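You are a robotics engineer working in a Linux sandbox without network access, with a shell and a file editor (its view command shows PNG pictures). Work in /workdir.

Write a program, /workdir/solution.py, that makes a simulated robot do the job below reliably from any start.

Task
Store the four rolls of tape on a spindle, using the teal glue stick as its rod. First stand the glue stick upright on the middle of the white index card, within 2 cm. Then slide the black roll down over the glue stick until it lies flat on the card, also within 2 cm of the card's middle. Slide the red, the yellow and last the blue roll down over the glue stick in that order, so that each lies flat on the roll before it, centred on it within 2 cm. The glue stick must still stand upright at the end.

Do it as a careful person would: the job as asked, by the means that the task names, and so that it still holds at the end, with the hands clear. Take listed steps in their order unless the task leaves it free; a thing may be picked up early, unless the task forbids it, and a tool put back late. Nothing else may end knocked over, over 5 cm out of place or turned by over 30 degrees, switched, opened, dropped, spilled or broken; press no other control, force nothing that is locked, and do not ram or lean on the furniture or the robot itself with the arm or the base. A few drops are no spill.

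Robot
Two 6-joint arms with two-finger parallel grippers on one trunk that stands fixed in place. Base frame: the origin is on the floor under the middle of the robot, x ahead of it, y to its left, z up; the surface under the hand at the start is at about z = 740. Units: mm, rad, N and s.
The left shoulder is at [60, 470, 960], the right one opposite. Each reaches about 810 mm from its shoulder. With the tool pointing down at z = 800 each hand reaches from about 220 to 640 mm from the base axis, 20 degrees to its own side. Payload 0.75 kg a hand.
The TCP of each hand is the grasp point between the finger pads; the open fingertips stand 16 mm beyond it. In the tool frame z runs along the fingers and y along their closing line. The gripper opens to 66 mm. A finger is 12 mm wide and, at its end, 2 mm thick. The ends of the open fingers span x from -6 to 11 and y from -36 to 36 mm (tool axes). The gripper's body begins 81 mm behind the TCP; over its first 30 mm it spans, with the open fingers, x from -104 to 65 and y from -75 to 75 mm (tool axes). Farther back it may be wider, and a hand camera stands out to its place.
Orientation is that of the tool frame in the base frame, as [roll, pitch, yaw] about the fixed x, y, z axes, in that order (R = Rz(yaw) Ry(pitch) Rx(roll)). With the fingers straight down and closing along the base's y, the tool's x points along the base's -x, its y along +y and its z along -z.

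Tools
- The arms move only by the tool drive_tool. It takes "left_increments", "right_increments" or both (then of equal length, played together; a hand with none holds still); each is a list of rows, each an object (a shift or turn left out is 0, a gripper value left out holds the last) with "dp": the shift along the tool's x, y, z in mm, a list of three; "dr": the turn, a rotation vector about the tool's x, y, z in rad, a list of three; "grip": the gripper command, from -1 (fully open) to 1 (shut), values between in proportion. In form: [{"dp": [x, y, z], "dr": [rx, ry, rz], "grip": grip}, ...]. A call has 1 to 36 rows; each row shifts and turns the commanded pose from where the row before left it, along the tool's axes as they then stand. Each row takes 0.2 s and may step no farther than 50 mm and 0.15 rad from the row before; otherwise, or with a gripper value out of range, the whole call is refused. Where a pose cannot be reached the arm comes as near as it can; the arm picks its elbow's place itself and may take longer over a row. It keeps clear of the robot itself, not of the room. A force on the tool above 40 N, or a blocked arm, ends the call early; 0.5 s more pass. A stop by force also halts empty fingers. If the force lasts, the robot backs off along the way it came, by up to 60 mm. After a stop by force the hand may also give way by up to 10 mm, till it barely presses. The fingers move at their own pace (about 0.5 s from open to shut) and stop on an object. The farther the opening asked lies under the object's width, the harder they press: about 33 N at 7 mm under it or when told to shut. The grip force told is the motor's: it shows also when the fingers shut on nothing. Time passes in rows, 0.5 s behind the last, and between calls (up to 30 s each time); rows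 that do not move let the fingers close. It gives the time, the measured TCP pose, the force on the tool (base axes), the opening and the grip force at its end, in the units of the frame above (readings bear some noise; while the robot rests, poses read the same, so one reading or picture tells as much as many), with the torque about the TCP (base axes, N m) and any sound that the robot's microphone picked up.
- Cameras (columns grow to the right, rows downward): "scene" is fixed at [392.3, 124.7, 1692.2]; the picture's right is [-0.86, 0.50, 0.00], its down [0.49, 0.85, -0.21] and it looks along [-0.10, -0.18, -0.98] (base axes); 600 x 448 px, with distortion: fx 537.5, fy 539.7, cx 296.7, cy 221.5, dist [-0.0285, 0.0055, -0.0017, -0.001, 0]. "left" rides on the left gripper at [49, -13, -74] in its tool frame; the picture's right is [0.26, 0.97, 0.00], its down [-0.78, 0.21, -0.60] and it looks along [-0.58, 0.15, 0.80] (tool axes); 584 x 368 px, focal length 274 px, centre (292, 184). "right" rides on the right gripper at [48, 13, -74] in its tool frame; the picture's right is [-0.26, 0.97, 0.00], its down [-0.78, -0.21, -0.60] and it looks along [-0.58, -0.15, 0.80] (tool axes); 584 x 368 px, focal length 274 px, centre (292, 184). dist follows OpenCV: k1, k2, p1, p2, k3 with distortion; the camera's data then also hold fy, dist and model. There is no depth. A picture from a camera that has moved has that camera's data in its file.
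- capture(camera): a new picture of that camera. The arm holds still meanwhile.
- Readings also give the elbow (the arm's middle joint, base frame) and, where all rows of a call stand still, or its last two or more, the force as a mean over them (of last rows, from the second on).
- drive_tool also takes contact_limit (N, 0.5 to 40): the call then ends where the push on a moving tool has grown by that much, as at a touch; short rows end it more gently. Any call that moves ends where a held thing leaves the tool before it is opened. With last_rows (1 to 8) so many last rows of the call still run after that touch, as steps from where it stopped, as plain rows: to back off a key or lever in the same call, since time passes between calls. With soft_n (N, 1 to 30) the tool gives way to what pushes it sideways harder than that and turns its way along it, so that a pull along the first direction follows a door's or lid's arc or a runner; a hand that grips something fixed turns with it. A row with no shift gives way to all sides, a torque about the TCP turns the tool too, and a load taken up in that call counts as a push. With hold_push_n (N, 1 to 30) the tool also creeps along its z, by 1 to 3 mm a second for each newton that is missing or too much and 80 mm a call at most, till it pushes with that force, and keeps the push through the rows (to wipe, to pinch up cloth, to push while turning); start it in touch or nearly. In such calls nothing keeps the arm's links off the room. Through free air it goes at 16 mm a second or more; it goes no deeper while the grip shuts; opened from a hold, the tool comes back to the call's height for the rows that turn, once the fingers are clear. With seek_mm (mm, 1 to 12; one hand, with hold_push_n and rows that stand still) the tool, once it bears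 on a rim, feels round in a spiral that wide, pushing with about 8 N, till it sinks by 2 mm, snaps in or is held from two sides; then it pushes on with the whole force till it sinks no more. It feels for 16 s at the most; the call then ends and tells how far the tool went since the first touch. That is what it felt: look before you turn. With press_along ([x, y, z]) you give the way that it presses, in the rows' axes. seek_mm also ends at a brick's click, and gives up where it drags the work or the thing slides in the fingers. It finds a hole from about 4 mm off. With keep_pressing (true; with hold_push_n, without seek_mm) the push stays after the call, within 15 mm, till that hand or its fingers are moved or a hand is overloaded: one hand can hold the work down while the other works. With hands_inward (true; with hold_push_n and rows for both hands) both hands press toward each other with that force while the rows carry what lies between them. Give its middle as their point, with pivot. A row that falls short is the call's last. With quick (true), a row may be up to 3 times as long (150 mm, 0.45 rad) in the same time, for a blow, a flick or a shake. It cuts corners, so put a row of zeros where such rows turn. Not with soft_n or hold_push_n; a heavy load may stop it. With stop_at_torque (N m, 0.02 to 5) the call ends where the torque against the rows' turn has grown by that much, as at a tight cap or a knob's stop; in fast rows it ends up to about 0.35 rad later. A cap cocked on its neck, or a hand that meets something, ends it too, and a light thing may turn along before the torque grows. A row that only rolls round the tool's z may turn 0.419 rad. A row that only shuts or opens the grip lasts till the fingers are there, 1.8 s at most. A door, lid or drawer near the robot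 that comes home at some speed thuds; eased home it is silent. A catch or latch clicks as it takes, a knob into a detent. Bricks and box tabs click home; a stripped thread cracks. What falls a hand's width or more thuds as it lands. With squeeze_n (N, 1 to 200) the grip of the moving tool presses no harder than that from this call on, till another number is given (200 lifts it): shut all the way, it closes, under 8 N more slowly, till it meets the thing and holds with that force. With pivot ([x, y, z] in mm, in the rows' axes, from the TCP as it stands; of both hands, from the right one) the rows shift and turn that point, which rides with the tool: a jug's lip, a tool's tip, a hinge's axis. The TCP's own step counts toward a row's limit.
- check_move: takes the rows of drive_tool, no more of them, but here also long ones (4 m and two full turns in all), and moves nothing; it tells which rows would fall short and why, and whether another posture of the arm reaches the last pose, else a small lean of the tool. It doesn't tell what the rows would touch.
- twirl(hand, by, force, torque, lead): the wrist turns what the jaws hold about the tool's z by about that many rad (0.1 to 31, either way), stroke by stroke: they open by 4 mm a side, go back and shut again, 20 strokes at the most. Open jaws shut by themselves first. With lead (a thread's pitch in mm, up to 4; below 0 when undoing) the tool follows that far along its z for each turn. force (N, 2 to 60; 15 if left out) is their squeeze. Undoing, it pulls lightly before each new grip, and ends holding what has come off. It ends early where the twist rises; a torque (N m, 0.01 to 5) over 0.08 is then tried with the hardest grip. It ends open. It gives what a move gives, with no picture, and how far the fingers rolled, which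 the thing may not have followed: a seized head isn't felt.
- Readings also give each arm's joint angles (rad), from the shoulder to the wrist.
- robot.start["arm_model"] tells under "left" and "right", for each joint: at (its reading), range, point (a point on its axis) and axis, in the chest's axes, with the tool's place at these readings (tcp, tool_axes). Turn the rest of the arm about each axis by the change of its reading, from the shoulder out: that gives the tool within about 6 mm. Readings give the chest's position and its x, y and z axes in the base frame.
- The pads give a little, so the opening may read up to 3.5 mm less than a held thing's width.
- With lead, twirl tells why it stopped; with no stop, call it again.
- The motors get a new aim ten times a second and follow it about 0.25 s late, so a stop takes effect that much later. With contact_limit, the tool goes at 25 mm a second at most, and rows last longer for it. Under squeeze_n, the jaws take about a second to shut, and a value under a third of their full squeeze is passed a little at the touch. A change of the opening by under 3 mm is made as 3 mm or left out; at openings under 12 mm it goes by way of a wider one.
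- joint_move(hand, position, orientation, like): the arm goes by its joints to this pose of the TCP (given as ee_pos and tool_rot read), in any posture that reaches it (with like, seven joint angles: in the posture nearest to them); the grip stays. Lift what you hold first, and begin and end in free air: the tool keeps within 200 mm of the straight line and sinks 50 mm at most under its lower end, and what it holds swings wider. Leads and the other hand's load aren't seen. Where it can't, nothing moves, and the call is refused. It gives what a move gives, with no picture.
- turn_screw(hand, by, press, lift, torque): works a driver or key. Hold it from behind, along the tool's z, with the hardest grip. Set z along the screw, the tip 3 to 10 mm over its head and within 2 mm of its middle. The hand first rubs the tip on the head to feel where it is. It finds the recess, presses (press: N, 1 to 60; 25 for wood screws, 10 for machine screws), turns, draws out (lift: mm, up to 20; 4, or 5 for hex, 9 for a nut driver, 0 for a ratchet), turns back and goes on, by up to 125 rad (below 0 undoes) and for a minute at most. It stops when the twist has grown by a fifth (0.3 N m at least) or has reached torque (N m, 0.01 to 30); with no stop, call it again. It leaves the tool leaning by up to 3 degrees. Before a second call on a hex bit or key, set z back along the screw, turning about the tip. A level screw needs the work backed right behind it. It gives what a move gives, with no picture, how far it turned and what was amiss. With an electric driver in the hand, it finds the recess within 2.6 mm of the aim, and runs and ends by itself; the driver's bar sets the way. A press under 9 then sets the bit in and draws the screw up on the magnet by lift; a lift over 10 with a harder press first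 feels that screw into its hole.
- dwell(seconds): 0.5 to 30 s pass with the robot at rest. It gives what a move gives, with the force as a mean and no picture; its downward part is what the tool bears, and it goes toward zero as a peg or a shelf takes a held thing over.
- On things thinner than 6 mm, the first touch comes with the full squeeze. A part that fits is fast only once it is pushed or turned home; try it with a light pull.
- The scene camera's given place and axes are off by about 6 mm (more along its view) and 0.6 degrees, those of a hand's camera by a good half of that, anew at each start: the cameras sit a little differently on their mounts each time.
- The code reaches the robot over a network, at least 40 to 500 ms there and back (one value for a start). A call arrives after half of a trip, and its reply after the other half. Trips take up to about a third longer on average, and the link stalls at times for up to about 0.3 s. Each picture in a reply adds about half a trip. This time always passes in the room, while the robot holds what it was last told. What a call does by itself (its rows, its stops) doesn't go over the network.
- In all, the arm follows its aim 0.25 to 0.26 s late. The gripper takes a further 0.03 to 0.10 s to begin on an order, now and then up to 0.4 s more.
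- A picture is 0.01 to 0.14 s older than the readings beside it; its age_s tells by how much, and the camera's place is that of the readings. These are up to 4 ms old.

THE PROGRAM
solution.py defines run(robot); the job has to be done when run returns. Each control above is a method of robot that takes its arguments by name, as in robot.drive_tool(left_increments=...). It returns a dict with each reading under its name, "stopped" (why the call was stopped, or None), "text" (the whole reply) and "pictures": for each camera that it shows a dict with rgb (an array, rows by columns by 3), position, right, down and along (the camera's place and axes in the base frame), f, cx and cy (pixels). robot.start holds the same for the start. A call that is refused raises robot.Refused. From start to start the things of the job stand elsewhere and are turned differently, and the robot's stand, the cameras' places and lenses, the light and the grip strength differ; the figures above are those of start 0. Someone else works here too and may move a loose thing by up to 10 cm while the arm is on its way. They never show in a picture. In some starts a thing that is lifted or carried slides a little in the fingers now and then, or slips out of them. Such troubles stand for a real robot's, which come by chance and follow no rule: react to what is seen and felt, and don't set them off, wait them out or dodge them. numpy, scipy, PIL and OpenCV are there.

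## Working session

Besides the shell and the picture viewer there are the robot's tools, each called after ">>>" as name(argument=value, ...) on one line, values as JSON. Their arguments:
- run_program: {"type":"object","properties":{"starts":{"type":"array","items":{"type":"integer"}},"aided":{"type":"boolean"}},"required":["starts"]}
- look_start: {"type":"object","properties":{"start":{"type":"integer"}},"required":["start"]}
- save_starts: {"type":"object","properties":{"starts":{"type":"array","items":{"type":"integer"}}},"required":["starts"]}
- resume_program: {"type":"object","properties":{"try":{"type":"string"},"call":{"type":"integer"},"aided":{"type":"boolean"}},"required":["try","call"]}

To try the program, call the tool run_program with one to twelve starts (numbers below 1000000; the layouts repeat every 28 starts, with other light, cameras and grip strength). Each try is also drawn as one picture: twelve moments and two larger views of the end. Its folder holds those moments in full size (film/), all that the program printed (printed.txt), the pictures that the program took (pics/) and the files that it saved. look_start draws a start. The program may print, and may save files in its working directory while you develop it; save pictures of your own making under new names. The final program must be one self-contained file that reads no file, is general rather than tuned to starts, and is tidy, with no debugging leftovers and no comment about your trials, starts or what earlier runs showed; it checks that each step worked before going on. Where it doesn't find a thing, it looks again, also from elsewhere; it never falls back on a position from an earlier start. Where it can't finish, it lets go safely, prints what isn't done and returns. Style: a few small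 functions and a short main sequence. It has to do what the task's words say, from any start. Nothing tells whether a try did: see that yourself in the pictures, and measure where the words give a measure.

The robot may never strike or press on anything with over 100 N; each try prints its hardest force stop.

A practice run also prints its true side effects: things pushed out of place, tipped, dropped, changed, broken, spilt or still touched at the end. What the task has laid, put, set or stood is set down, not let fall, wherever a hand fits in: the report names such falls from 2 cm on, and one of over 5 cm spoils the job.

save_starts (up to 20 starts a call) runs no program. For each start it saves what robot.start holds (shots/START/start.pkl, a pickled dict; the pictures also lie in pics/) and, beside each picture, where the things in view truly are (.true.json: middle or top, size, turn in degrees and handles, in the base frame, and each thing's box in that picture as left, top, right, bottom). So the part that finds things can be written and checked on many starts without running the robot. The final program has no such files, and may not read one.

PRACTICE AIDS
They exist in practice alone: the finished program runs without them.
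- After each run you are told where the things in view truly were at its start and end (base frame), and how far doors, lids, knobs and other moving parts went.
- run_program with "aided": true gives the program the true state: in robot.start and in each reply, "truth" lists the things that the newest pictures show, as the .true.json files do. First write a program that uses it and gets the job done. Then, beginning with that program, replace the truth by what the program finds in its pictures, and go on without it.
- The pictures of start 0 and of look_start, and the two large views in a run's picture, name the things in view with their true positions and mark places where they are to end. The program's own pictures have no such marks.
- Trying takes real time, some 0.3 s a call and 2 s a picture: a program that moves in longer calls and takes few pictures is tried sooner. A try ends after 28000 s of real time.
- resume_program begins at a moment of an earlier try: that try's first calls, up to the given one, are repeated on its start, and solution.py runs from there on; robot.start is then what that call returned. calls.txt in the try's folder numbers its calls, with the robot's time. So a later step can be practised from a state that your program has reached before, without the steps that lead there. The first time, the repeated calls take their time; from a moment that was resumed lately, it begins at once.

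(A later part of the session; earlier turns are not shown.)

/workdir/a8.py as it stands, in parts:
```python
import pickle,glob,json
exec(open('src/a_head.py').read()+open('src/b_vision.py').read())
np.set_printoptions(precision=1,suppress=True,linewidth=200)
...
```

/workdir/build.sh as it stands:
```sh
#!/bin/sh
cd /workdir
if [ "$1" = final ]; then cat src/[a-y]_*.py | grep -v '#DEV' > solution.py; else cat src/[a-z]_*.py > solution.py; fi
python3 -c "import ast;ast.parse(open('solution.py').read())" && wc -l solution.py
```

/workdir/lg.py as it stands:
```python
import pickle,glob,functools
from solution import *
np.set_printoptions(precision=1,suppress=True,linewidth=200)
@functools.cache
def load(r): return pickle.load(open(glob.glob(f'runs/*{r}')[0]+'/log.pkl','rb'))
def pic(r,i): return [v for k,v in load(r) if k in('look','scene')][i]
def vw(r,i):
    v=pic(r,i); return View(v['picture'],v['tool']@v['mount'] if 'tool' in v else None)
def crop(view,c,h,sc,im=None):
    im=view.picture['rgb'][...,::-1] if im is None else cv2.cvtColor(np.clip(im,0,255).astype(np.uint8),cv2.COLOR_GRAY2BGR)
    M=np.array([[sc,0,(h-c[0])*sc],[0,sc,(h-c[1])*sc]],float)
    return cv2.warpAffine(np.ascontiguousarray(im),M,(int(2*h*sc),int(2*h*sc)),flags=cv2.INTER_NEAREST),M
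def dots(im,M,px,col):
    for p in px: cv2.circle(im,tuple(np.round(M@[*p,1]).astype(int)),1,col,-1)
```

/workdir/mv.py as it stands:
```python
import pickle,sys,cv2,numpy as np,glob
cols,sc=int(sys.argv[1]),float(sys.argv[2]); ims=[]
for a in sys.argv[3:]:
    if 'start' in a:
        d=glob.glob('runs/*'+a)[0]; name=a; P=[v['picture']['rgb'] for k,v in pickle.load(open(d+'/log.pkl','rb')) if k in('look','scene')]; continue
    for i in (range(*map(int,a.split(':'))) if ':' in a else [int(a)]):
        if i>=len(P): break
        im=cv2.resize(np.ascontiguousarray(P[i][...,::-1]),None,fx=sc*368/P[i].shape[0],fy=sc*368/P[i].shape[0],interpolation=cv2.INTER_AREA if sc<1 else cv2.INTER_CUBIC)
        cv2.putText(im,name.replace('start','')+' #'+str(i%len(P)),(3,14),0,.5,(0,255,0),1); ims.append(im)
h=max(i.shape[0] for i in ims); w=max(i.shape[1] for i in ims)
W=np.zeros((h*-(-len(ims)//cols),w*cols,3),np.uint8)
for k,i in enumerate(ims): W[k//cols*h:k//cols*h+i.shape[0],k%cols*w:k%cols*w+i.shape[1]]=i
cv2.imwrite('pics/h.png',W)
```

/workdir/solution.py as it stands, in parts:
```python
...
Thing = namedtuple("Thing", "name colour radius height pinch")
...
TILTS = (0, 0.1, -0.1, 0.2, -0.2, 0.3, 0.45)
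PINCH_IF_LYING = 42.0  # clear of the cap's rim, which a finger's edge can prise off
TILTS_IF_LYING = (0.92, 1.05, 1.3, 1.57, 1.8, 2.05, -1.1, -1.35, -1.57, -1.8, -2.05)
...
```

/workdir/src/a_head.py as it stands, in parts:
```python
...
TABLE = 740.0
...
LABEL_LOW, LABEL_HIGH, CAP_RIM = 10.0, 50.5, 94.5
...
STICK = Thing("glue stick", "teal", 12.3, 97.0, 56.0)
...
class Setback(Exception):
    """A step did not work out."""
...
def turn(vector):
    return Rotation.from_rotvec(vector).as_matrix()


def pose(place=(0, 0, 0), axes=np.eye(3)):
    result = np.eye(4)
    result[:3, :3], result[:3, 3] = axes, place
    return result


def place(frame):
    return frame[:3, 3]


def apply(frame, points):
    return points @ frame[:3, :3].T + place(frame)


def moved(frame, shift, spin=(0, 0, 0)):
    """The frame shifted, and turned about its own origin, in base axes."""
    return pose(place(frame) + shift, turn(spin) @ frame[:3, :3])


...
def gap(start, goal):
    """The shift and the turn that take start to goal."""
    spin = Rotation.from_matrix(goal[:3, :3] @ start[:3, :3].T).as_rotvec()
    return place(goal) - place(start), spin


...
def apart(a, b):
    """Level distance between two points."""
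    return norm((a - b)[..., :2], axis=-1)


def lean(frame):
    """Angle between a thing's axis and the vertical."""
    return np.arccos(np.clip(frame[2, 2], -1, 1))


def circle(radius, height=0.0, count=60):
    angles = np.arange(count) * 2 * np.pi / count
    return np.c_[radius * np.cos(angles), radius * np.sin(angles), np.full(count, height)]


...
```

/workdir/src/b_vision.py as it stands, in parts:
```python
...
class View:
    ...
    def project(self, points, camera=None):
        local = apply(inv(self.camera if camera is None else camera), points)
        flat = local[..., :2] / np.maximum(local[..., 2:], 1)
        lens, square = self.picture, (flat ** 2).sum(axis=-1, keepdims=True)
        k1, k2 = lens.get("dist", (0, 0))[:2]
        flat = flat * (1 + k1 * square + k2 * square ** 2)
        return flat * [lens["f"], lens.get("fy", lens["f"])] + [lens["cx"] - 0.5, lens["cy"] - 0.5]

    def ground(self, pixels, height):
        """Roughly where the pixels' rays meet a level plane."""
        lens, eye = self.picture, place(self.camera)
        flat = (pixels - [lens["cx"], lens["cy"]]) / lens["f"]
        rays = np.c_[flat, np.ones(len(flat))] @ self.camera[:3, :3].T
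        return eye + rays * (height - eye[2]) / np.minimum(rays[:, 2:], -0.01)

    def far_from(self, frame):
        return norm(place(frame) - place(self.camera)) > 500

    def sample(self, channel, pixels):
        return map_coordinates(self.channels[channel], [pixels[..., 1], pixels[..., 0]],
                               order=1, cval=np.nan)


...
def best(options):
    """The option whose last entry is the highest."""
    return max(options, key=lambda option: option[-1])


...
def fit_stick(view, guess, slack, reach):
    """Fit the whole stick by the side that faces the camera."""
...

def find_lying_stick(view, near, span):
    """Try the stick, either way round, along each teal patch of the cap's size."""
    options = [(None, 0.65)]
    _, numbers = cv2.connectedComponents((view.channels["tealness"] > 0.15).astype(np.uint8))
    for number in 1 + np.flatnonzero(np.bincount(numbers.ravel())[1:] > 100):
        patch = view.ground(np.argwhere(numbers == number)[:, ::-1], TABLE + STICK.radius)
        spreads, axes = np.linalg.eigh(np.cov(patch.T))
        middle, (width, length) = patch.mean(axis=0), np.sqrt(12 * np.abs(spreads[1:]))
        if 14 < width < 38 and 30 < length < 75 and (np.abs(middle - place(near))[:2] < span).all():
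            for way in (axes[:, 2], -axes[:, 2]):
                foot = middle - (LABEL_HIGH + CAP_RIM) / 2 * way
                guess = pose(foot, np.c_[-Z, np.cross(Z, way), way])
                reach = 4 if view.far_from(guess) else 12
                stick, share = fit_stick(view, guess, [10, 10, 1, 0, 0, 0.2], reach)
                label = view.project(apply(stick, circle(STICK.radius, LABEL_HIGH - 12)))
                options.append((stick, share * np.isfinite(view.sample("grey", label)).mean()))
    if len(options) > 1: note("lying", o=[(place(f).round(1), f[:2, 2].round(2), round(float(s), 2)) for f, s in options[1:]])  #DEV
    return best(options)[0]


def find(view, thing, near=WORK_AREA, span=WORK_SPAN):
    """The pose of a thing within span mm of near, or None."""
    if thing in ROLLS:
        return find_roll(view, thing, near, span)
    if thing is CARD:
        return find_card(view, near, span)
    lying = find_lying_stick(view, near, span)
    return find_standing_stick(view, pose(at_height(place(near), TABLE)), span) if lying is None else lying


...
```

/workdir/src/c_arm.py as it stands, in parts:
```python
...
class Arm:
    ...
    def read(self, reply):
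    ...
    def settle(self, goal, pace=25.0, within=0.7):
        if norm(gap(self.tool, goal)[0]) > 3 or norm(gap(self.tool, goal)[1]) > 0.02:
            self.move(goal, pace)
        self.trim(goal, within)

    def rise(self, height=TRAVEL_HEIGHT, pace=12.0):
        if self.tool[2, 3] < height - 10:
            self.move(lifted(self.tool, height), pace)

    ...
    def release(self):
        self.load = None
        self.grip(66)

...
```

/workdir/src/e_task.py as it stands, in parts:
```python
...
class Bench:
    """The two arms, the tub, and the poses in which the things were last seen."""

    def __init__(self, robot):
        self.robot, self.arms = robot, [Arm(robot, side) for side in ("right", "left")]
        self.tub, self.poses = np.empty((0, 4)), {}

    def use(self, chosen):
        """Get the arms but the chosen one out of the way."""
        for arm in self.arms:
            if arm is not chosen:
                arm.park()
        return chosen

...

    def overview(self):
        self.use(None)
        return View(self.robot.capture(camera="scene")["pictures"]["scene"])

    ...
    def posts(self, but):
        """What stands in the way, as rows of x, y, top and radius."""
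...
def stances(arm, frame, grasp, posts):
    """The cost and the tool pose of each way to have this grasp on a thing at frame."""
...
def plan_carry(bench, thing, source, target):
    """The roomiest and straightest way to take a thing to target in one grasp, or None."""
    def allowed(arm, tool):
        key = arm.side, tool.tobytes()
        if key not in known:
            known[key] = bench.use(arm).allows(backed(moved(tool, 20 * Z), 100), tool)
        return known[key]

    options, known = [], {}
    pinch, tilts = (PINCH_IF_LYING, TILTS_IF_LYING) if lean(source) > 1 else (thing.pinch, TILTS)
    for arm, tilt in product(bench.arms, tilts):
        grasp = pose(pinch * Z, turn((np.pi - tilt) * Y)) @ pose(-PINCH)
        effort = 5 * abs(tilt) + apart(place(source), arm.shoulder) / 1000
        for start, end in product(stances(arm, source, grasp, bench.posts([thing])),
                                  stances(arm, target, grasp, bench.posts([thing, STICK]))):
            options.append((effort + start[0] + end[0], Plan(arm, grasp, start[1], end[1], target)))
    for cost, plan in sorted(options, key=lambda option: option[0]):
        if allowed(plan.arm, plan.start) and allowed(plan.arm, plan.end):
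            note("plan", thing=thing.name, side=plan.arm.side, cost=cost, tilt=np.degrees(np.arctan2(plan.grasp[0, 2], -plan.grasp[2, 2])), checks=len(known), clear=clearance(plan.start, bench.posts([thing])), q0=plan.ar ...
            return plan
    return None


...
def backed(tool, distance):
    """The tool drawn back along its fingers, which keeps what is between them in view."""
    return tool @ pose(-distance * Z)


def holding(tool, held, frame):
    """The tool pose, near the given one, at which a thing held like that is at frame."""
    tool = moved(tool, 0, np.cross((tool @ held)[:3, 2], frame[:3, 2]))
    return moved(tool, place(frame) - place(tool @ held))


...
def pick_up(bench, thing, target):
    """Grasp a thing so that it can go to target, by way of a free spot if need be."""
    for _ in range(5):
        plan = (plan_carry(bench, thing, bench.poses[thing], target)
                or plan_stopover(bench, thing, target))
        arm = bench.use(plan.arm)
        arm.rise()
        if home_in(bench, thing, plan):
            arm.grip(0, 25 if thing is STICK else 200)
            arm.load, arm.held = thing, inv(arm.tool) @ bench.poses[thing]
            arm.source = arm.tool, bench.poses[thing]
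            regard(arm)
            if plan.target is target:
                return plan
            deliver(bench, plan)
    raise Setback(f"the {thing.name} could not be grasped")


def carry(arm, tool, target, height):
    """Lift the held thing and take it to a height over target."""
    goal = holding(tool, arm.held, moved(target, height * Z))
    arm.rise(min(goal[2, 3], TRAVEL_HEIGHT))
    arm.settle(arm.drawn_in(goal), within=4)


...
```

View /workdir/pics/h.png

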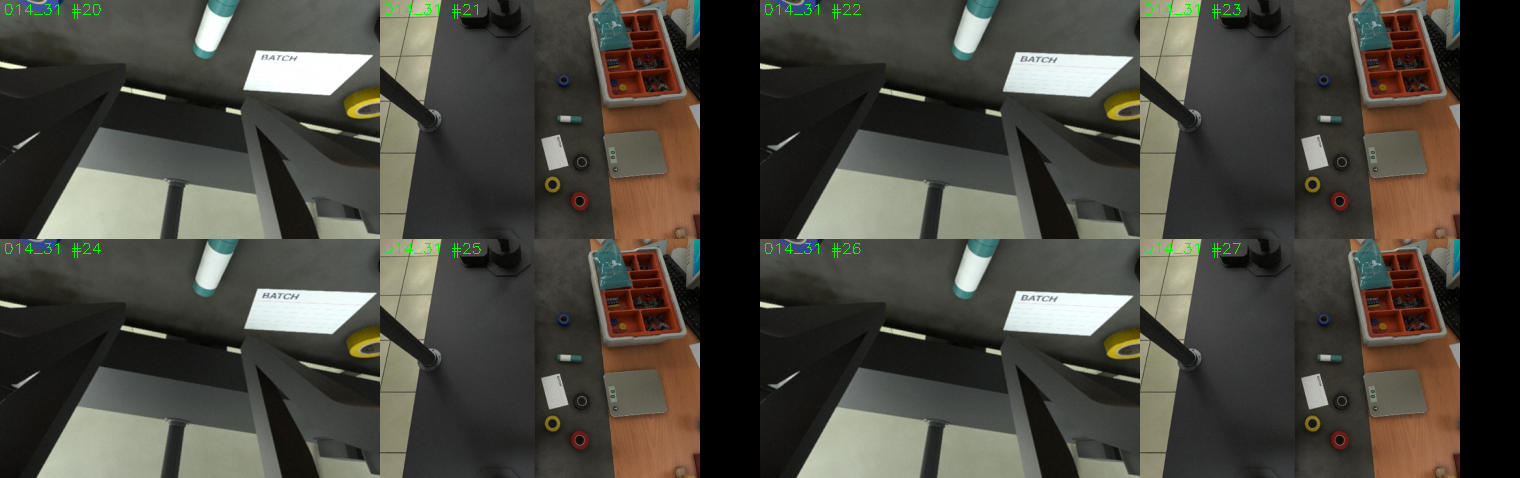

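```bash
cd /workdir && cat > ed.py <<'E'
def sub(f,a,b):
    f={'a':'src/a_head.py','b':'src/b_vision.py','c':'src/c_arm.py','d':'src/d_calib.py','e':'src/e_task.py'}.get(f,f)
    s=open(f).read(); assert s.count(a)==1,(f,a,s.count(a)); open(f,'w').write(s.replace(a,b))
E
python3 - <<'E'
from ed import sub
s=open('src/b_vision.py').read()
a=s.index('def find_lying_stick'); b=s.index('def find(view')
s=s[:a]+'''def lying_guesses(view, near, span):
    """Poses of the stick, either way round, along each teal patch of the cap's size."""
    if lean(near) > 1:
        yield near
    _, numbers = cv2.connectedComponents((view.channels["tealness"] > 0.15).astype(np.uint8))
    for number in 1 + np.flatnonzero(np.bincount(numbers.ravel())[1:] > 100):
        patch = view.ground(np.argwhere(numbers == number)[:, ::-1], TABLE + STICK.radius)
        spreads, axes = np.linalg.eigh(np.cov(patch.T))
        middle, (width, length) = patch.mean(axis=0), np.sqrt(12 * np.abs(spreads[1:]))
        if 14 < width < 38 and 30 < length < 75 and (np.abs(middle - place(near))[:2] < span).all():
            for way in (axes[:, 2], -axes[:, 2]):
                foot = middle - (LABEL_HIGH + CAP_RIM) / 2 * way
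                yield pose(foot, np.c_[-Z, np.cross(Z, way), way])


def find_lying_stick(view, near, span):
    options = [(None, 0.65)]
    for guess in lying_guesses(view, near, span):
        reach = 4 if view.far_from(guess) else 12
        stick, share = fit_stick(view, guess, [10, 10, 1, 0, 0, 0.2], reach)
        label = view.project(apply(stick, circle(STICK.radius, LABEL_HIGH - 12)))
        options.append((stick, share * np.isfinite(view.sample("grey", label)).mean()))
    return best(options)[0]


'''+s[b:]
open('src/b_vision.py','w').write(s)
sub('e','''    """The tool drawn back along its fingers, which keeps what is between them in view."""
    return tool @ pose(-distance * Z)''','''    """The tool drawn back so that what was between its fingers stays in view."""
    return tool @ pose(distance * (0.3 * X - Z))''')
sub('e','''        effort = 5 * abs(tilt) + apart(place(source), arm.shoulder) / 1000
        for start, end in product(stances(arm, source, grasp, bench.posts([thing])),
                                  stances(arm, target, grasp, bench.posts([thing, STICK]))):
''','''        effort = 5 * abs(tilt) + apart(place(source), arm.shoulder) / 1000
        starts = [(cost + 2 * bench.times_tried(tool), tool)
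                  for cost, tool in stances(arm, source, grasp, bench.posts([thing]))]
        for start, end in product(starts, stances(arm, target, grasp, bench.posts([thing, STICK]))):
''')
sub('e',"self.tub, self.poses = np.empty((0, 4)), {}","self.tub, self.poses, self.tried = np.empty((0, 4)), {}, []")
sub('e','''    def overview(self):''','''    def times_tried(self, tool):
        gaps = [gap(tool, earlier) for earlier in self.tried]
        return sum(norm(shift) < 15 and norm(spin) < 0.3 for shift, spin in gaps)

    def overview(self):''')
sub('e','''        arm = bench.use(plan.arm)
''','''        bench.tried.append(plan.start)
        arm = bench.use(plan.arm)
''')
sub('e','"""The two arms, the tub, and the poses in which the things were last seen."""','"""The two arms, the tub, the things\' poses as last seen, and the grasps tried so far."""')
E
./build.sh
cat > sab_roll.py <<'E'

# drops a roll once per level at a random moment near the stick
_thread = thread
_done = []
def thread(arm, tool, stick):
    if arm.load not in _done:
        _done.append(arm.load)
        rng = np.random.default_rng(int(abs(arm.robot.start['left_ee_pos'][0]) * 10) + len(_done))
        a, r = rng.uniform(0, 6.28), rng.choice([0, 50, 70, 90])
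        if r == 0:
            arm.settle(holding(tool, arm.held, moved(stick, (STICK.height + 28) * Z)), 15, 3)
            arm.settle(holding(tool, arm.held, moved(stick, (STICK.height + 6) * Z)), 5)
        else:
            spot = moved(stick, r * np.array([np.cos(a), np.sin(a), 0]))
            carry(arm, tool, spot, 140)
        arm.release(); arm.rise()
        raise Setback('sabotage %d' % r)
    return _thread(arm, tool, stick)
E
```

```text
1039 solution.py
```

>>> run_program(starts=[13,14,15,16,17,35])

```text
start 13: the program ran to its end; ended at 582 s after 260 calls; force stops 0; side effects: none; picture: runs/015_start13/film.png
truly, at the start (base frame, mm): glue stick middle [420.0, 100.0, 781.0], turned -90.0 degrees; index card middle [291.0, -55.0, 740.0], turned 115.0 degrees; insulating tape roll middle [427.0, -43.0, 749.0], turned 173.0 degrees; insulating tape roll middle [460.0, -259.0, 749.0], turned 103.0 degrees; insulating tape roll middle [356.0, -215.0, 749.0], turned 70.0 degrees; insulating tape roll middle [359.0, 83.0, 749.0], turned 178.0 degrees; glue stick cap middle [420.0, 100.0, 820.0], turned -90.0 degrees; large gear wheel middle [573.0, 184.0, 825.0], turned -90.0 degrees; kitchen scale tare button middle [528.0, -121.0, 759.0], slid to -0.0 (shut 0.0, open 2.0); five-hole strut middle [546.0, 275.0, 826.0], turned 10.0 degrees; dust cloth middle [543.0, -476.0, 741.0], its own corners [[447.0, -382.0, 741.0], [445.0, -569.0, 742.0], [632.0, -563.0, 744.0], [634.0, -376.0, 743.0]], 95% lying open; five-hole strut middle [545.0, 291.0, 826.0], turned 7.0 degrees; five-hole strut middle [544.0, 307.0, 826.0], turned 4.0 degrees; four-hole strut middle [666.0, 155.0, 826.0], turned 2.0 degrees; kitchen scale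 middle [610.0, -60.0, 749.0], turned -86.0 degrees; square axle middle [679.0, 172.0, 831.0], turned 47.0 degrees
truly, at the end (base frame, mm): index card middle [291.0, -54.0, 740.0], turned 115.0 degrees; insulating tape roll middle [294.0, -54.0, 750.0], turned 172.0 degrees; insulating tape roll middle [293.0, -54.0, 769.0], turned 133.0 degrees; insulating tape roll middle [293.0, -54.0, 788.0], turned 85.0 degrees; insulating tape roll middle [292.0, -57.0, 807.0], turned 179.0 degrees; plastic bag middle [534.0, 426.0, 886.0]; computer power button middle [649.0, -500.0, 970.0], slid to -0.0 (shut 0.0, open 2.0); five-hole strut middle [544.0, 307.0, 826.0], turned 4.0 degrees; dust cloth middle [543.0, -476.0, 741.0], its own corners [[447.0, -382.0, 741.0], [445.0, -569.0, 742.0], [632.0, -563.0, 744.0], [634.0, -376.0, 743.0]], 95% lying open; five-hole strut middle [545.0, 291.0, 826.0], turned 7.0 degrees; five-hole strut middle [546.0, 275.0, 826.0], turned 10.0 degrees; sorting tray middle [627.0, 322.0, 840.0], turned -86.0 degrees; parts tub middle [627.0, 322.0, 805.0], turned -86.0 degrees; large gear wheel middle [541.0, 205.0, 825.0], turned -90.0 degrees; bent strut middle [642.0, 289.0, 836.0], turned 91.0 degrees; three-hole strut middle [645.0, 283.0, 834.0], turned -154.0 degrees
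truly, parts that move: kitchen scale tare button slides from 0 (shut) to 2 (open) mm: -0 at the start, -0 to -0 on the way, -0 at the end; computer power button slides from 0 (shut) to 2 (open) mm: -0 at the start, -0 to -0 on the way, -0 at the end

start 14: the program ran to its end; ended at 594 s after 244 calls; force stops 0; side effects: none; picture: runs/015_start14/film.png
truly, at the start (base frame, mm): glue stick middle [420.0, 100.0, 781.0], turned -90.0 degrees; index card middle [397.0, -5.0, 740.0], turned 169.0 degrees; insulating tape roll middle [418.0, -117.0, 749.0], turned 169.0 degrees; insulating tape roll middle [364.0, -333.0, 749.0], turned 90.0 degrees; insulating tape roll middle [229.0, -265.0, 749.0], turned 39.0 degrees; insulating tape roll middle [328.0, 190.0, 749.0], turned 3.0 degrees; glue stick cap middle [420.0, 100.0, 820.0], turned -90.0 degrees; large gear wheel middle [545.0, 159.0, 825.0], turned -90.0 degrees; large gear wheel middle [541.0, 205.0, 825.0], turned -90.0 degrees; large gear wheel middle [573.0, 184.0, 825.0], turned -90.0 degrees; dust cloth middle [543.0, -476.0, 741.0], its own corners [[447.0, -382.0, 741.0], [445.0, -569.0, 742.0], [632.0, -563.0, 744.0], [634.0, -376.0, 743.0]], 95% lying open; five-hole strut middle [546.0, 275.0, 826.0], turned 10.0 degrees; five-hole strut middle [545.0, 291.0, 826.0], turned 7.0 degrees; kitchen scale tare button middle [528.0, -121.0, 759.0], slid to -0.0 (shut 0.0, open 2.0); five-hole strut middle [544.0, 307.0, 826.0], turned 4.0 degrees; kitchen scale middle [610.0, -60.0, 749.0], turned -86.0 degrees
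truly, at the end (base frame, mm): index card middle [397.0, -5.0, 740.0], turned 169.0 degrees; insulating tape roll middle [397.0, -4.0, 750.0], turned -176.0 degrees; insulating tape roll middle [397.0, -4.0, 769.0], turned 135.0 degrees; insulating tape roll middle [398.0, -3.0, 788.0], turned -50.0 degrees; insulating tape roll middle [397.0, -5.0, 807.0], turned -12.0 degrees; plastic bag middle [534.0, 426.0, 886.0]; large gear wheel middle [522.0, 465.0, 825.0], turned -90.0 degrees; computer power button middle [649.0, -500.0, 970.0], slid to -0.0 (shut 0.0, open 2.0); dust cloth middle [543.0, -476.0, 741.0], its own corners [[447.0, -382.0, 741.0], [445.0, -569.0, 742.0], [632.0, -563.0, 744.0], [634.0, -376.0, 743.0]], 95% lying open; five-hole strut middle [544.0, 307.0, 826.0], turned 4.0 degrees; five-hole strut middle [545.0, 291.0, 826.0], turned 7.0 degrees; five-hole strut middle [546.0, 275.0, 826.0], turned 10.0 degrees; sorting tray middle [627.0, 322.0, 840.0], turned -86.0 degrees; parts tub middle [627.0, 322.0, 805.0], turned -86.0 degrees; large gear wheel middle [541.0, 205.0, 825.0], turned -90.0 degrees; bent strut middle [642.0, 289.0, 836.0], turned 91.0 degrees
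truly, parts that move: kitchen scale tare button slides from 0 (shut) to 2 (open) mm: -0 at the start, -0 to -0 on the way, -0 at the end; computer power button slides from 0 (shut) to 2 (open) mm: -0 at the start, -0 to -0 on the way, -0 at the end

start 15: the program ran to its end; ended at 510 s after 221 calls; force stops 0; side effects: none; picture: runs/015_start15/film.png
truly, at the start (base frame, mm): glue stick middle [420.0, 50.0, 781.0], turned -90.0 degrees; index card middle [310.0, -42.0, 740.0], turned -93.0 degrees; insulating tape roll middle [433.0, -151.0, 749.0], turned -123.0 degrees; insulating tape roll middle [441.0, -283.0, 749.0], turned 165.0 degrees; insulating tape roll middle [260.0, -173.0, 749.0], turned 74.0 degrees; insulating tape roll middle [297.0, 172.0, 749.0], turned 170.0 degrees; glue stick cap middle [420.0, 50.0, 820.0], turned -90.0 degrees; kitchen scale tare button middle [528.0, -171.0, 759.0], slid to -0.0 (shut 0.0, open 2.0); large gear wheel middle [545.0, 109.0, 825.0], turned -90.0 degrees; large gear wheel middle [541.0, 155.0, 825.0], turned -90.0 degrees; kitchen scale middle [610.0, -110.0, 749.0], turned -86.0 degrees; large gear wheel middle [573.0, 134.0, 825.0], turned -90.0 degrees; five-hole strut middle [546.0, 225.0, 826.0], turned 10.0 degrees; five-hole strut middle [545.0, 241.0, 826.0], turned 7.0 degrees; five-hole strut middle [544.0, 257.0, 826.0], turned 4.0 degrees; dust cloth middle [543.0, -526.0, 741.0], its own corners [[447.0, -432.0, 741.0], [445.0, -619.0, 742.0], [632.0, -613.0, 744.0], [634.0, -426.0, 743.0]], 95% lying open
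truly, at the end (base frame, mm): index card middle [310.0, -42.0, 740.0], turned -93.0 degrees; insulating tape roll middle [310.0, -41.0, 750.0], turned -105.0 degrees; insulating tape roll middle [309.0, -42.0, 769.0], turned -165.0 degrees; insulating tape roll middle [310.0, -40.0, 788.0], turned 105.0 degrees; insulating tape roll middle [310.0, -43.0, 807.0], turned 155.0 degrees; plastic bag middle [534.0, 376.0, 886.0]; dust cloth middle [543.0, -526.0, 741.0], its own corners [[447.0, -432.0, 741.0], [445.0, -619.0, 742.0], [632.0, -613.0, 744.0], [634.0, -426.0, 743.0]], 95% lying open; five-hole strut middle [544.0, 257.0, 826.0], turned 4.0 degrees; five-hole strut middle [545.0, 241.0, 826.0], turned 7.0 degrees; five-hole strut middle [546.0, 225.0, 826.0], turned 10.0 degrees; sorting tray middle [627.0, 272.0, 840.0], turned -86.0 degrees; parts tub middle [627.0, 272.0, 805.0], turned -86.0 degrees; large gear wheel middle [541.0, 155.0, 825.0], turned -90.0 degrees; bent strut middle [642.0, 239.0, 836.0], turned 91.0 degrees; three-hole strut middle [645.0, 233.0, 834.0], turned -154.0 degrees
truly, parts that move: kitchen scale tare button slides from 0 (shut) to 2 (open) mm: -0 at the start, -0 to -0 on the way, -0 at the end; computer power button slides from 0 (shut) to 2 (open) mm: -0 at the start, -0 to -0 on the way, -0 at the end

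start 16: the program ran to its end; ended at 758 s after 286 calls; force stops 0; side effects: none; picture: runs/015_start16/film.png
truly, at the start (base frame, mm): glue stick middle [420.0, 150.0, 781.0], turned -90.0 degrees; index card middle [270.0, 94.0, 740.0], turned -14.0 degrees; insulating tape roll middle [370.0, -37.0, 749.0], turned -8.0 degrees; insulating tape roll middle [531.0, -236.0, 749.0], turned -55.0 degrees; insulating tape roll middle [348.0, -163.0, 749.0], turned 26.0 degrees; insulating tape roll middle [289.0, 179.0, 749.0], turned -82.0 degrees; glue stick cap middle [420.0, 150.0, 820.0], turned -90.0 degrees; large gear wheel middle [545.0, 209.0, 825.0], turned -90.0 degrees; large gear wheel middle [541.0, 255.0, 825.0], turned -90.0 degrees; large gear wheel middle [573.0, 234.0, 825.0], turned -90.0 degrees; five-hole strut middle [546.0, 325.0, 826.0], turned 10.0 degrees; five-hole strut middle [545.0, 341.0, 826.0], turned 7.0 degrees; five-hole strut middle [544.0, 357.0, 826.0], turned 4.0 degrees; kitchen scale tare button middle [528.0, -71.0, 759.0], slid to -0.0 (shut 0.0, open 2.0); bent strut middle [642.0, 339.0, 836.0], turned 91.0 degrees; plastic bag middle [534.0, 476.0, 886.0]
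truly, at the end (base frame, mm): glue stick middle [272.0, 92.0, 781.0], turned -165.0 degrees; index card middle [271.0, 93.0, 740.0], turned -14.0 degrees; insulating tape roll middle [273.0, 91.0, 750.0], turned 18.0 degrees; insulating tape roll middle [272.0, 94.0, 769.0], turned 28.0 degrees; insulating tape roll middle [272.0, 94.0, 788.0], turned 57.0 degrees; insulating tape roll middle [274.0, 91.0, 807.0], turned -82.0 degrees; computer power button middle [649.0, -450.0, 970.0], slid to -0.0 (shut 0.0, open 2.0); dust cloth middle [543.0, -426.0, 741.0], its own corners [[447.0, -332.0, 741.0], [445.0, -519.0, 742.0], [632.0, -513.0, 744.0], [634.0, -326.0, 743.0]], 95% lying open; sorting tray middle [627.0, 372.0, 840.0], turned -86.0 degrees; large gear wheel middle [541.0, 255.0, 825.0], turned -90.0 degrees; parts tub middle [627.0, 372.0, 805.0], turned -86.0 degrees; large gear wheel middle [573.0, 234.0, 825.0], turned -90.0 degrees; large gear wheel middle [545.0, 209.0, 825.0], turned -90.0 degrees; glue stick cap middle [272.0, 92.0, 820.0], turned -165.0 degrees
truly, parts that move: kitchen scale tare button slides from 0 (shut) to 2 (open) mm: -0 at the start, -0 to -0 on the way, -0 at the end; computer power button slides from 0 (shut) to 2 (open) mm: -0 at the start, -0 to -0 on the way, -0 at the end
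setback: the left arm was stopped on its way
setback: the right arm was stopped on its way

start 17: the program ran to its end; ended at 560 s after 241 calls; force stops 0; side effects: none; picture: runs/015_start17/film.png
truly, at the start (base frame, mm): glue stick middle [470.0, 100.0, 781.0], turned -90.0 degrees; index card middle [335.0, 37.0, 740.0], turned 83.0 degrees; insulating tape roll middle [486.0, -111.0, 749.0], turned 89.0 degrees; insulating tape roll middle [465.0, -282.0, 749.0], turned 24.0 degrees; insulating tape roll middle [325.0, -163.0, 749.0], turned -2.0 degrees; insulating tape roll middle [442.0, 267.0, 749.0], turned 134.0 degrees; glue stick cap middle [470.0, 100.0, 820.0], turned -90.0 degrees; large gear wheel middle [591.0, 205.0, 825.0], turned -90.0 degrees; large gear wheel middle [595.0, 159.0, 825.0], turned -90.0 degrees; five-hole strut middle [596.0, 275.0, 826.0], turned 10.0 degrees; five-hole strut middle [595.0, 291.0, 826.0], turned 7.0 degrees; large gear wheel middle [623.0, 184.0, 825.0], turned -90.0 degrees; five-hole strut middle [594.0, 307.0, 826.0], turned 4.0 degrees; plastic bag middle [584.0, 426.0, 886.0]; square axle middle [676.0, 299.0, 828.0], turned 121.0 degrees; kitchen scale tare button middle [578.0, -121.0, 759.0], slid to -0.0 (shut 0.0, open 2.0)
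truly, at the end (base frame, mm): index card middle [335.0, 37.0, 740.0], turned 82.0 degrees; insulating tape roll middle [335.0, 39.0, 750.0], turned 104.0 degrees; insulating tape roll middle [335.0, 39.0, 769.0], turned 54.0 degrees; insulating tape roll middle [335.0, 39.0, 788.0], turned 13.0 degrees; insulating tape roll middle [335.0, 38.0, 807.0], turned -106.0 degrees; plastic bag middle [584.0, 426.0, 886.0]; computer power button middle [699.0, -500.0, 970.0], slid to -0.0 (shut 0.0, open 2.0); dust cloth middle [593.0, -476.0, 741.0], its own corners [[497.0, -382.0, 741.0], [496.0, -569.0, 742.0], [682.0, -563.0, 744.0], [684.0, -376.0, 743.0]], 95% lying open; five-hole strut middle [594.0, 307.0, 826.0], turned 4.0 degrees; five-hole strut middle [595.0, 291.0, 826.0], turned 7.0 degrees; five-hole strut middle [596.0, 275.0, 826.0], turned 10.0 degrees; sorting tray middle [677.0, 322.0, 840.0], turned -86.0 degrees; large gear wheel middle [591.0, 205.0, 825.0], turned -90.0 degrees; square axle middle [676.0, 299.0, 828.0], turned 121.0 degrees; parts tub middle [677.0, 322.0, 805.0], turned -86.0 degrees; bent strut middle [692.0, 289.0, 836.0], turned 91.0 degrees
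truly, parts that move: kitchen scale tare button slides from 0 (shut) to 2 (open) mm: -0 at the start, -0 to -0 on the way, -0 at the end; computer power button slides from 0 (shut) to 2 (open) mm: -0 at the start, -0 to -0 on the way, -0 at the end

start 35: the program ran to its end; ended at 621 s after 248 calls; force stops 0; side effects: none; picture: runs/015_start35/film.png
truly, at the start (base frame, mm): glue stick middle [420.0, 150.0, 781.0], turned -90.0 degrees; index card middle [296.0, 72.0, 740.0], turned 91.0 degrees; insulating tape roll middle [442.0, -31.0, 749.0], turned -94.0 degrees; insulating tape roll middle [404.0, -249.0, 749.0], turned -46.0 degrees; insulating tape roll middle [285.0, -65.0, 749.0], turned 138.0 degrees; insulating tape roll middle [279.0, 237.0, 749.0], turned -169.0 degrees; glue stick cap middle [420.0, 150.0, 820.0], turned -90.0 degrees; large gear wheel middle [545.0, 209.0, 825.0], turned -90.0 degrees; large gear wheel middle [541.0, 255.0, 825.0], turned -90.0 degrees; large gear wheel middle [573.0, 234.0, 825.0], turned -90.0 degrees; five-hole strut middle [546.0, 325.0, 826.0], turned 10.0 degrees; five-hole strut middle [545.0, 341.0, 826.0], turned 7.0 degrees; five-hole strut middle [544.0, 357.0, 826.0], turned 4.0 degrees; three-hole strut middle [620.0, 336.0, 826.0], turned 103.0 degrees; plastic bag middle [534.0, 476.0, 886.0]; kitchen scale tare button middle [528.0, -71.0, 759.0], slid to -0.0 (shut 0.0, open 2.0)
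truly, at the end (base frame, mm): index card middle [296.0, 72.0, 740.0], turned 91.0 degrees; insulating tape roll middle [299.0, 70.0, 750.0], turned -75.0 degrees; insulating tape roll middle [298.0, 71.0, 769.0], turned -44.0 degrees; insulating tape roll middle [299.0, 70.0, 788.0], turned 138.0 degrees; insulating tape roll middle [298.0, 71.0, 807.0], turned 171.0 degrees; plastic bag middle [534.0, 476.0, 886.0]; large gear wheel middle [522.0, 515.0, 825.0], turned -90.0 degrees; five-hole strut middle [544.0, 357.0, 826.0], turned 4.0 degrees; five-hole strut middle [545.0, 341.0, 826.0], turned 7.0 degrees; five-hole strut middle [546.0, 325.0, 826.0], turned 10.0 degrees; computer power button middle [649.0, -450.0, 970.0], slid to -0.0 (shut 0.0, open 2.0); small model wheel middle [625.0, 497.0, 831.0], turned -90.0 degrees; joining pin middle [625.0, 528.0, 824.0], turned 24.0 degrees; dust cloth middle [543.0, -426.0, 741.0], its own corners [[447.0, -332.0, 741.0], [446.0, -519.0, 742.0], [632.0, -513.0, 744.0], [634.0, -326.0, 743.0]], 95% lying open; sorting tray middle [627.0, 372.0, 840.0], turned -86.0 degrees; large gear wheel middle [541.0, 255.0, 825.0], turned -90.0 degrees
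truly, parts that move: kitchen scale tare button slides from 0 (shut) to 2 (open) mm: -0 at the start, -0 to -0 on the way, -0 at the end; computer power button slides from 0 (shut) to 2 (open) mm: -0 at the start, -0 to -0 on the way, -0 at the end
setback: the right arm was stopped on its way
```

```bash
cd /workdir && python3 rep.py 015
```

```text
015_start13 cal 6/0.6 6/0.6 Fmax 7.5 pics 70 | glue l t5 c25 | black r t0 c32 e1.6 | red r t0 c40 e0.8 | yellow r t0 c79 e0.6 | blue l t5 c44 | blue l t5 c35 e0.8
015_start14 cal 6/1.4 6/0.5 Fmax 5.9 pics 69 | glue l t5 c27 | black r t5 c37 e1.0 | red r t5 c60 e1.1 | yellow r t5 c100 e0.6 | blue l t5 c38 e1.4
015_start15 cal 6/0.6 6/0.6 Fmax 3.4 pics 68 | glue l t5 c28 <58 heard: pop> | black r t0 c55 slide#27 z160 [0 0 3 0 0] e0.6 slide#32 z32 [-1 0 6 2 1] | red r t0 c100 e1.3 | yellow r t0 c39 slide#52 z161 [0 0 4 1 0] e0.8 | blue l t5 c69 e1.1
015_start16 cal 5/0.7 6/0.6 Fmax 9.1 pics 79 | glue l t0 c22 | black r t11 c52 | black l t0 c39 <90 w 11 (left hand): the held thing left the tool; the commande> !!c90#27 z77 the left arm was stopped on its way | black l t0 c34 e0.6 | red r t11 c84 <160 11 (right hand): the held thing left the tool; the commande> !!c160#44 z93 the right arm was stopped on its way | red r t11 c76 e0.9 | yellow r t11 c100 e1.6 | blue l t11 c23 e0.7
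015_start17 cal 6/0.6 6/0.6 Fmax 5.0 pics 68 | glue l t0 c22 <60 heard: pop> <63 heard: snap> | black r t5 c66 e0.5 | red r t5 c81 e1.3 | yellow r t5 c89 e1.0 | blue l t-5 c20 e0.3
015_start35 cal 5/0.6 6/0.6 Fmax 4.7 pics 72 | glue l t0 c22 <55 heard: pop> <63 heard: snap> | black r t11 c56 slide#28 z123 [ 1 0 5 -2 0] e0.7 | red r t11 c100 <124 w 9 (right hand): the held thing left the tool; the commande> !!c124#37 z70 the right arm was stopped on its way | red r t11 c100 e0.5 | yellow l t5 c54 e0.4 | blue l t0 c53 e1.3 slide#70 z88 [-2 0 0 5 0]
```

View /workdir/runs/015_start16/film.png

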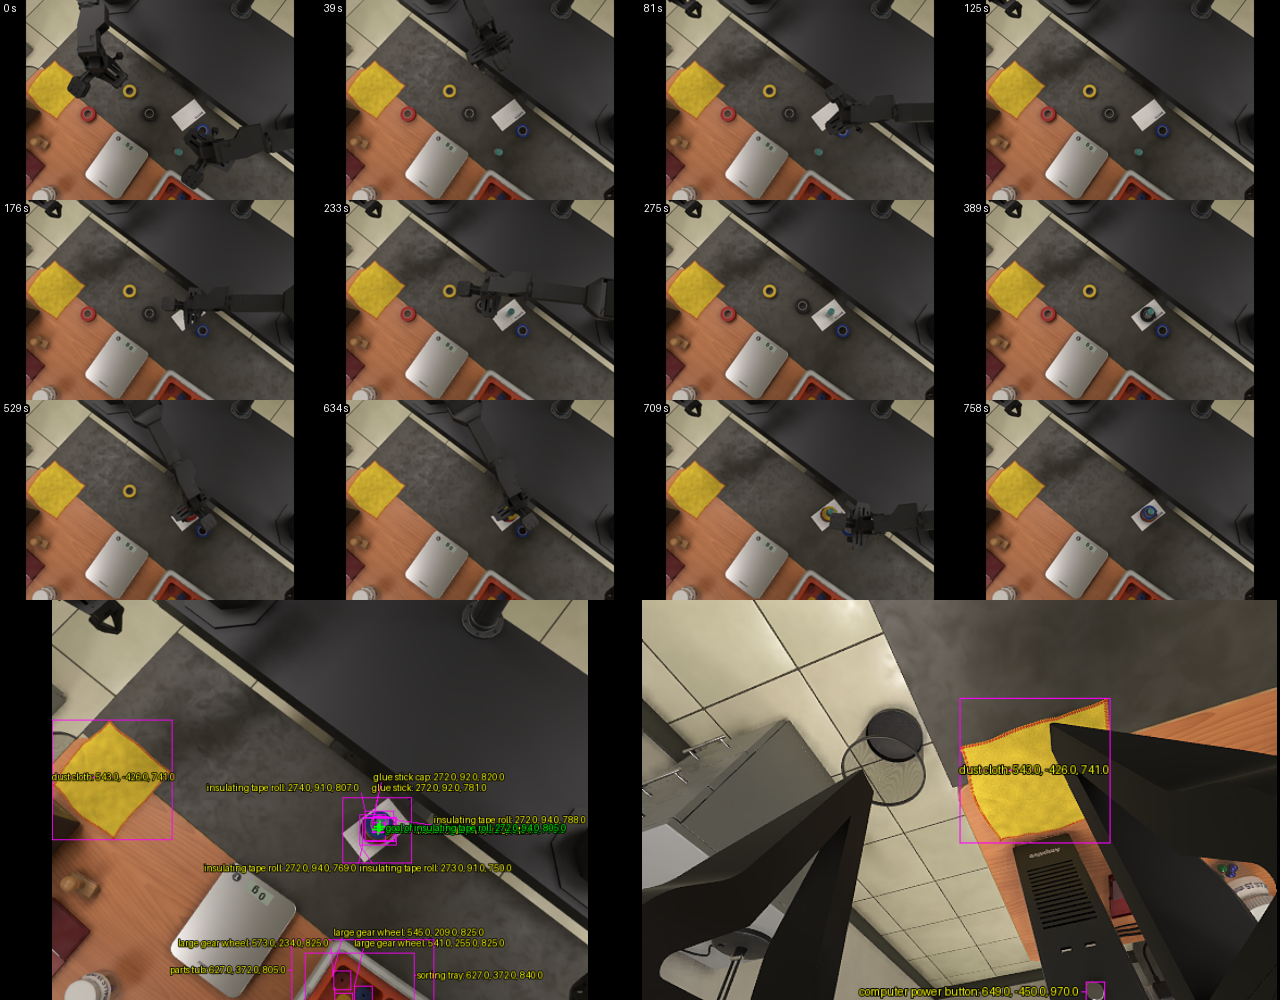

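```bash
cd /workdir && for s in "15 53 66" "17 55 68" "35 50 65"; do set -- $s; echo == $1; python3 show.py 015_start$1 look,roll,card,scene,check,truth,heldstick,stick $2 $3 | cut -c1-150; done; python3 - <<'E'
from lg import *
for d in sorted(glob.glob('runs/0[01]*')):
    if d<'runs/008': continue
    try: L=pickle.load(open(d+'/log.pkl','rb'))
    except Exception: continue
    g=[v for k,v in L if k=='grip'][:1]; h=[v for k,v in L if k=='held'][:1]
    if g and h:
        h=h[0]; R=turn(np.cross(Z,np.r_[np.radians(h['axis']),0]))
        print(d[5:],g[0]['opening'],h['at'],h['axis'],[t for k,v in L if k=='call' for t in v['text'] if 'heard' in t])
E
python3 mv.py 3 0.9 015_start15 19 20 015_start17 19 20 015_start35 18 19
```

```text
== 15
54 move l [429.9 52.8 860.4] err [ 0.1 1.1 -2.2] F 1.9 w 66.0 t 138.8
56 move l [431.2 52.3 807.6] err [-1.2 1.6 -1.4] F 2.7 w 66.0 t 143.1
57 move l [429.5 54.5 807.2] err [ 0.5 -0.6 -1. ] F 0.7 w 66.0 t 145.1
58 call ['heard: pop']
58 grip [429.6 54.4 807.3] F 1.0 w 23.6 t 146.4
59 held #19 at [ 6.3 -0.4 68.4] axis [-5. 0.8]
60 move l [428.6 54.7 843.3] err [ 1. -0.3 10.4] F -2.7 w 23.6 t 149.9
61 move l [319.9 -37.8 853.9] err [-1.5 -0.8 -0.2] F 2.5 w 23.6 t 154.7
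62 move l [319.3 -38.6 817. ] err [-0.9 0.1 0.7] F 0.1 w 23.6 t 158.2
63 held #20 at [ 6. -0.4 67.9] axis [-5.1 0.8]
64 move l [318.7 -37.9 807.3] err [-0.4 -0.3 0.8] F 2.2 w 23.6 t 161.1
65 move l [318.6 -38.7 807. ] err [-0.3 0.5 -1.9] F 2.6 w 23.6 t 163.2
66 grip [318.7 -39.1 807.6] F 1.3 w 66.0 t 164.8
== 17
55 move l [459.7 92.8 858.9] err [ 1. 1.6 -0.9] F 2.2 w 66.0 t 139.9
56 move l [460.6 93.7 858.7] err [0.1 0.7 0.1] F 0.0 w 66.0 t 141.7
58 move l [461.3 93.8 806.3] err [-0.9 0.6 -0.3] F 1.6 w 66.0 t 145.8
59 move l [460.7 94.1 806. ] err [-0.3 0.3 -0.1] F 0.3 w 66.0 t 147.6
60 call ['heard: pop']
60 grip [461. 94. 806.6] F 0.7 w 23.7 t 149.0
61 held #19 at [ 1.7 0.1 68. ] axis [-0.3 0.4]
62 move l [458.7 94.8 840.7] err [ 2.3 -0.9 12.4] F -7.4 w 23.7 t 152.4
63 call ['heard: snap']
63 move l [320.3 36.9 846.6] err [ 0.7 -2.1 6.5] F -2.7 w 23.7 t 157.4
64 move l [322.3 33.4 820.7] err [-1.3 1.4 -3.6] F 0.9 w 23.7 t 160.6
65 move l [322.1 33.8 820.5] err [-1.1 1. 0.2] F -1.4 w 23.7 t 162.4
66 move l [321. 35.8 820.4] err [ 0. -1. 0.] F -2.7 w 23.7 t 164.2
67 held #20 at [ 1.7 0.3 67.1] axis [-0. 0.]
68 move l [321.8 34.7 808. ] err [-0.3 -0.1 -0.9] F 0.2 w 23.7 t 167.7
== 35
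50 move l [424.3 153.9 884.6] err [ 2.7 0.6 -1.6] F -2.4 w 66.1 t 139.1
52 move l [433.9 154. 856.7] err [0.5 0.8 1.3] F 1.0 w 66.1 t 142.9
54 move l [434.8 154.1 807.4] err [-0.4 0.7 -1.4] F 3.8 w 66.1 t 146.9
55 call ['heard: pop']
55 grip [434.6 153.5 807.5] F 1.7 w 23.8 t 148.6
56 held #18 at [ 4. 0.7 68.4] axis [-0.8 -0.6]
57 move l [432.1 154.3 844.6] err [ 2.4 -0.9 8.9] F -7.6 w 23.8 t 152.5
58 move l [310.7 74. 851.9] err [-1.1 -0. 1.5] F -0.9 w 23.8 t 157.3
59 move l [309.4 73.5 820. ] err [ 0.2 0.5 -2.5] F -0.6 w 23.8 t 161.1
60 held #19 at [ 3.9 0.6 67.7] axis [-0.5 -0.8]
61 move l [309.9 73.4 808.5] err [ 0.1 0.4 -0.8] F 0.2 w 23.8 t 164.9
62 move l [310.9 73. 808. ] err [-0.9 0.9 -3.3] F 1.4 w 23.8 t 167.6
63 call ['heard: snap']
63 grip [310.7 73.6 808.1] F -0.1 w 65.5 t 168.9
64 move l [310.1 74.9 886. ] err [ 0.6 -1.3 4. ] F -3.3 w 65.5 t 174.6
65 move l [ 330.4 489.2 1011.3] err [-0.5 -0.3 -1.3] F -2.4 w 65.5 t 181.9
008_start0 23.7 [ 1.6  0.2 65.9] [-0.4  0.2] []
008_start4 23.7 [ 1.5  0.3 67.6] [-0.5  0.1] []
008_start5 23.4 [ 3.6  0.5 67. ] [-1.1 -0. ] []
008_start6 23.7 [ 4.4  0.9 65.3] [-0.6 -0.6] []
009_start5 23.4 [ 1.6  0.7 67.4] [-1.1 -0.2] []
009_start6 23.7 [ 2.3  0.8 68.2] [-0.4 -0.3] []
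010_start10 23.4 [18.   0.4 62.6] [-17.4  -0.4] []
010_start11 23.7 [ 2.1  1.  66.9] [-0.4 -0.6] []
010_start12 23.4 [ 2.5  0.6 67.6] [-0.3 -0.2] []
010_start7 23.3 [ 2.8  0.4 66.7] [-0.5  0.1] []
010_start8 23.8 [ 0.8  1.7 69.8] [-0.6 -1.2] []
010_start9 23.6 [13.2  0.9 66.6] [-12.4  -0.2] []
012_start28 23.5 [ 0.9  0.6 65.3] [-0.7 -0.1] []
012_start29 23.6 [ 7.6  0.1 67.6] [-6.3  0.4] []
012_start33 23.4 [ 1.8  0.9 68.1] [-1.  -0.3] []
013_start28 24.0 [ 0.6  0.5 68.9] [-0.3  0.1] []
013_start30 23.8 [12.1 -0.9 65.3] [-11.6   1.5] ['heard: pop']
013_start31 24.0 [11.7  0.3 68.3] [-11.9   0.1] []
013_start33 23.9 [ 3.1  0.7 70.1] [-1.2 -0. ] []
014_start30 23.8 [12.6 -0.2 65.4] [-11.8   0.7] []
014_start31 23.8 [11.9  0.5 66.7] [-12.3  -0.1] []
014_start32 23.9 [ 1.7  0.8 69.2] [-0.4 -0.3] []
014_start36 23.2 [ 2.2  0.5 67.9] [-0.4 -0.1] []
015_start13 23.8 [ 7.8  0.1 66.8] [-6.3  0.4] []
015_start14 23.7 [ 7.1  0.5 67.2] [-6.5  0.2] []
015_start15 23.6 [ 6.3 -0.4 68.4] [-5.   0.8] ['heard: pop']
015_start16 23.4 [ 3.3  1.  68. ] [-0.8 -0.5] []
015_start17 23.7 [ 1.7  0.1 68. ] [-0.3  0.4] ['heard: pop', 'heard: snap']
015_start35 23.8 [ 4.   0.7 68.4] [-0.8 -0.6] ['heard: pop', 'heard: snap']
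```

View /workdir/pics/h.png

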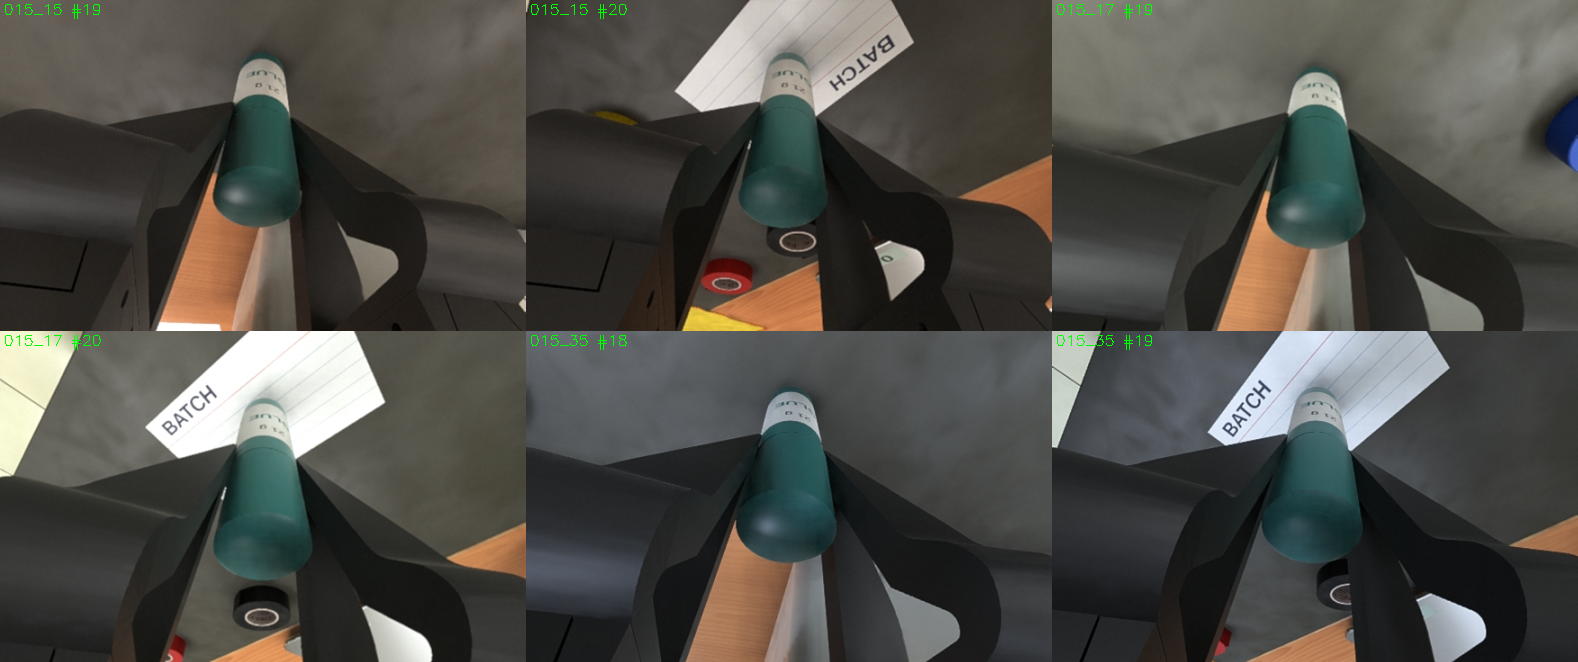

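```bash
cd /workdir && python3 - <<'E'
from ed import sub
sub('a','STICK = Thing("glue stick", "teal", 12.3, 97.0, 56.0)','STICK = Thing("glue stick", "teal", 12.3, 97.0, 41.0)  # pinched well below its cap, which pops off')
sub('e','''    pinch, tilts = (PINCH_IF_LYING, TILTS_IF_LYING) if lean(source) > 1 else (thing.pinch, TILTS)
    for arm, tilt in product(bench.arms, tilts):
        grasp = pose(pinch * Z,''','''    for arm, tilt in product(bench.arms, TILTS_IF_LYING if lean(source) > 1 else TILTS):
        grasp = pose(thing.pinch * Z,''')
sub('e',"PINCH_IF_LYING = 42.0  # clear of the cap's rim, which a finger's edge can prise off\n","")
E
./build.sh; echo 'def stack_roll(bench, level): pass' >> solution.py
```

```text
1037 solution.py
```

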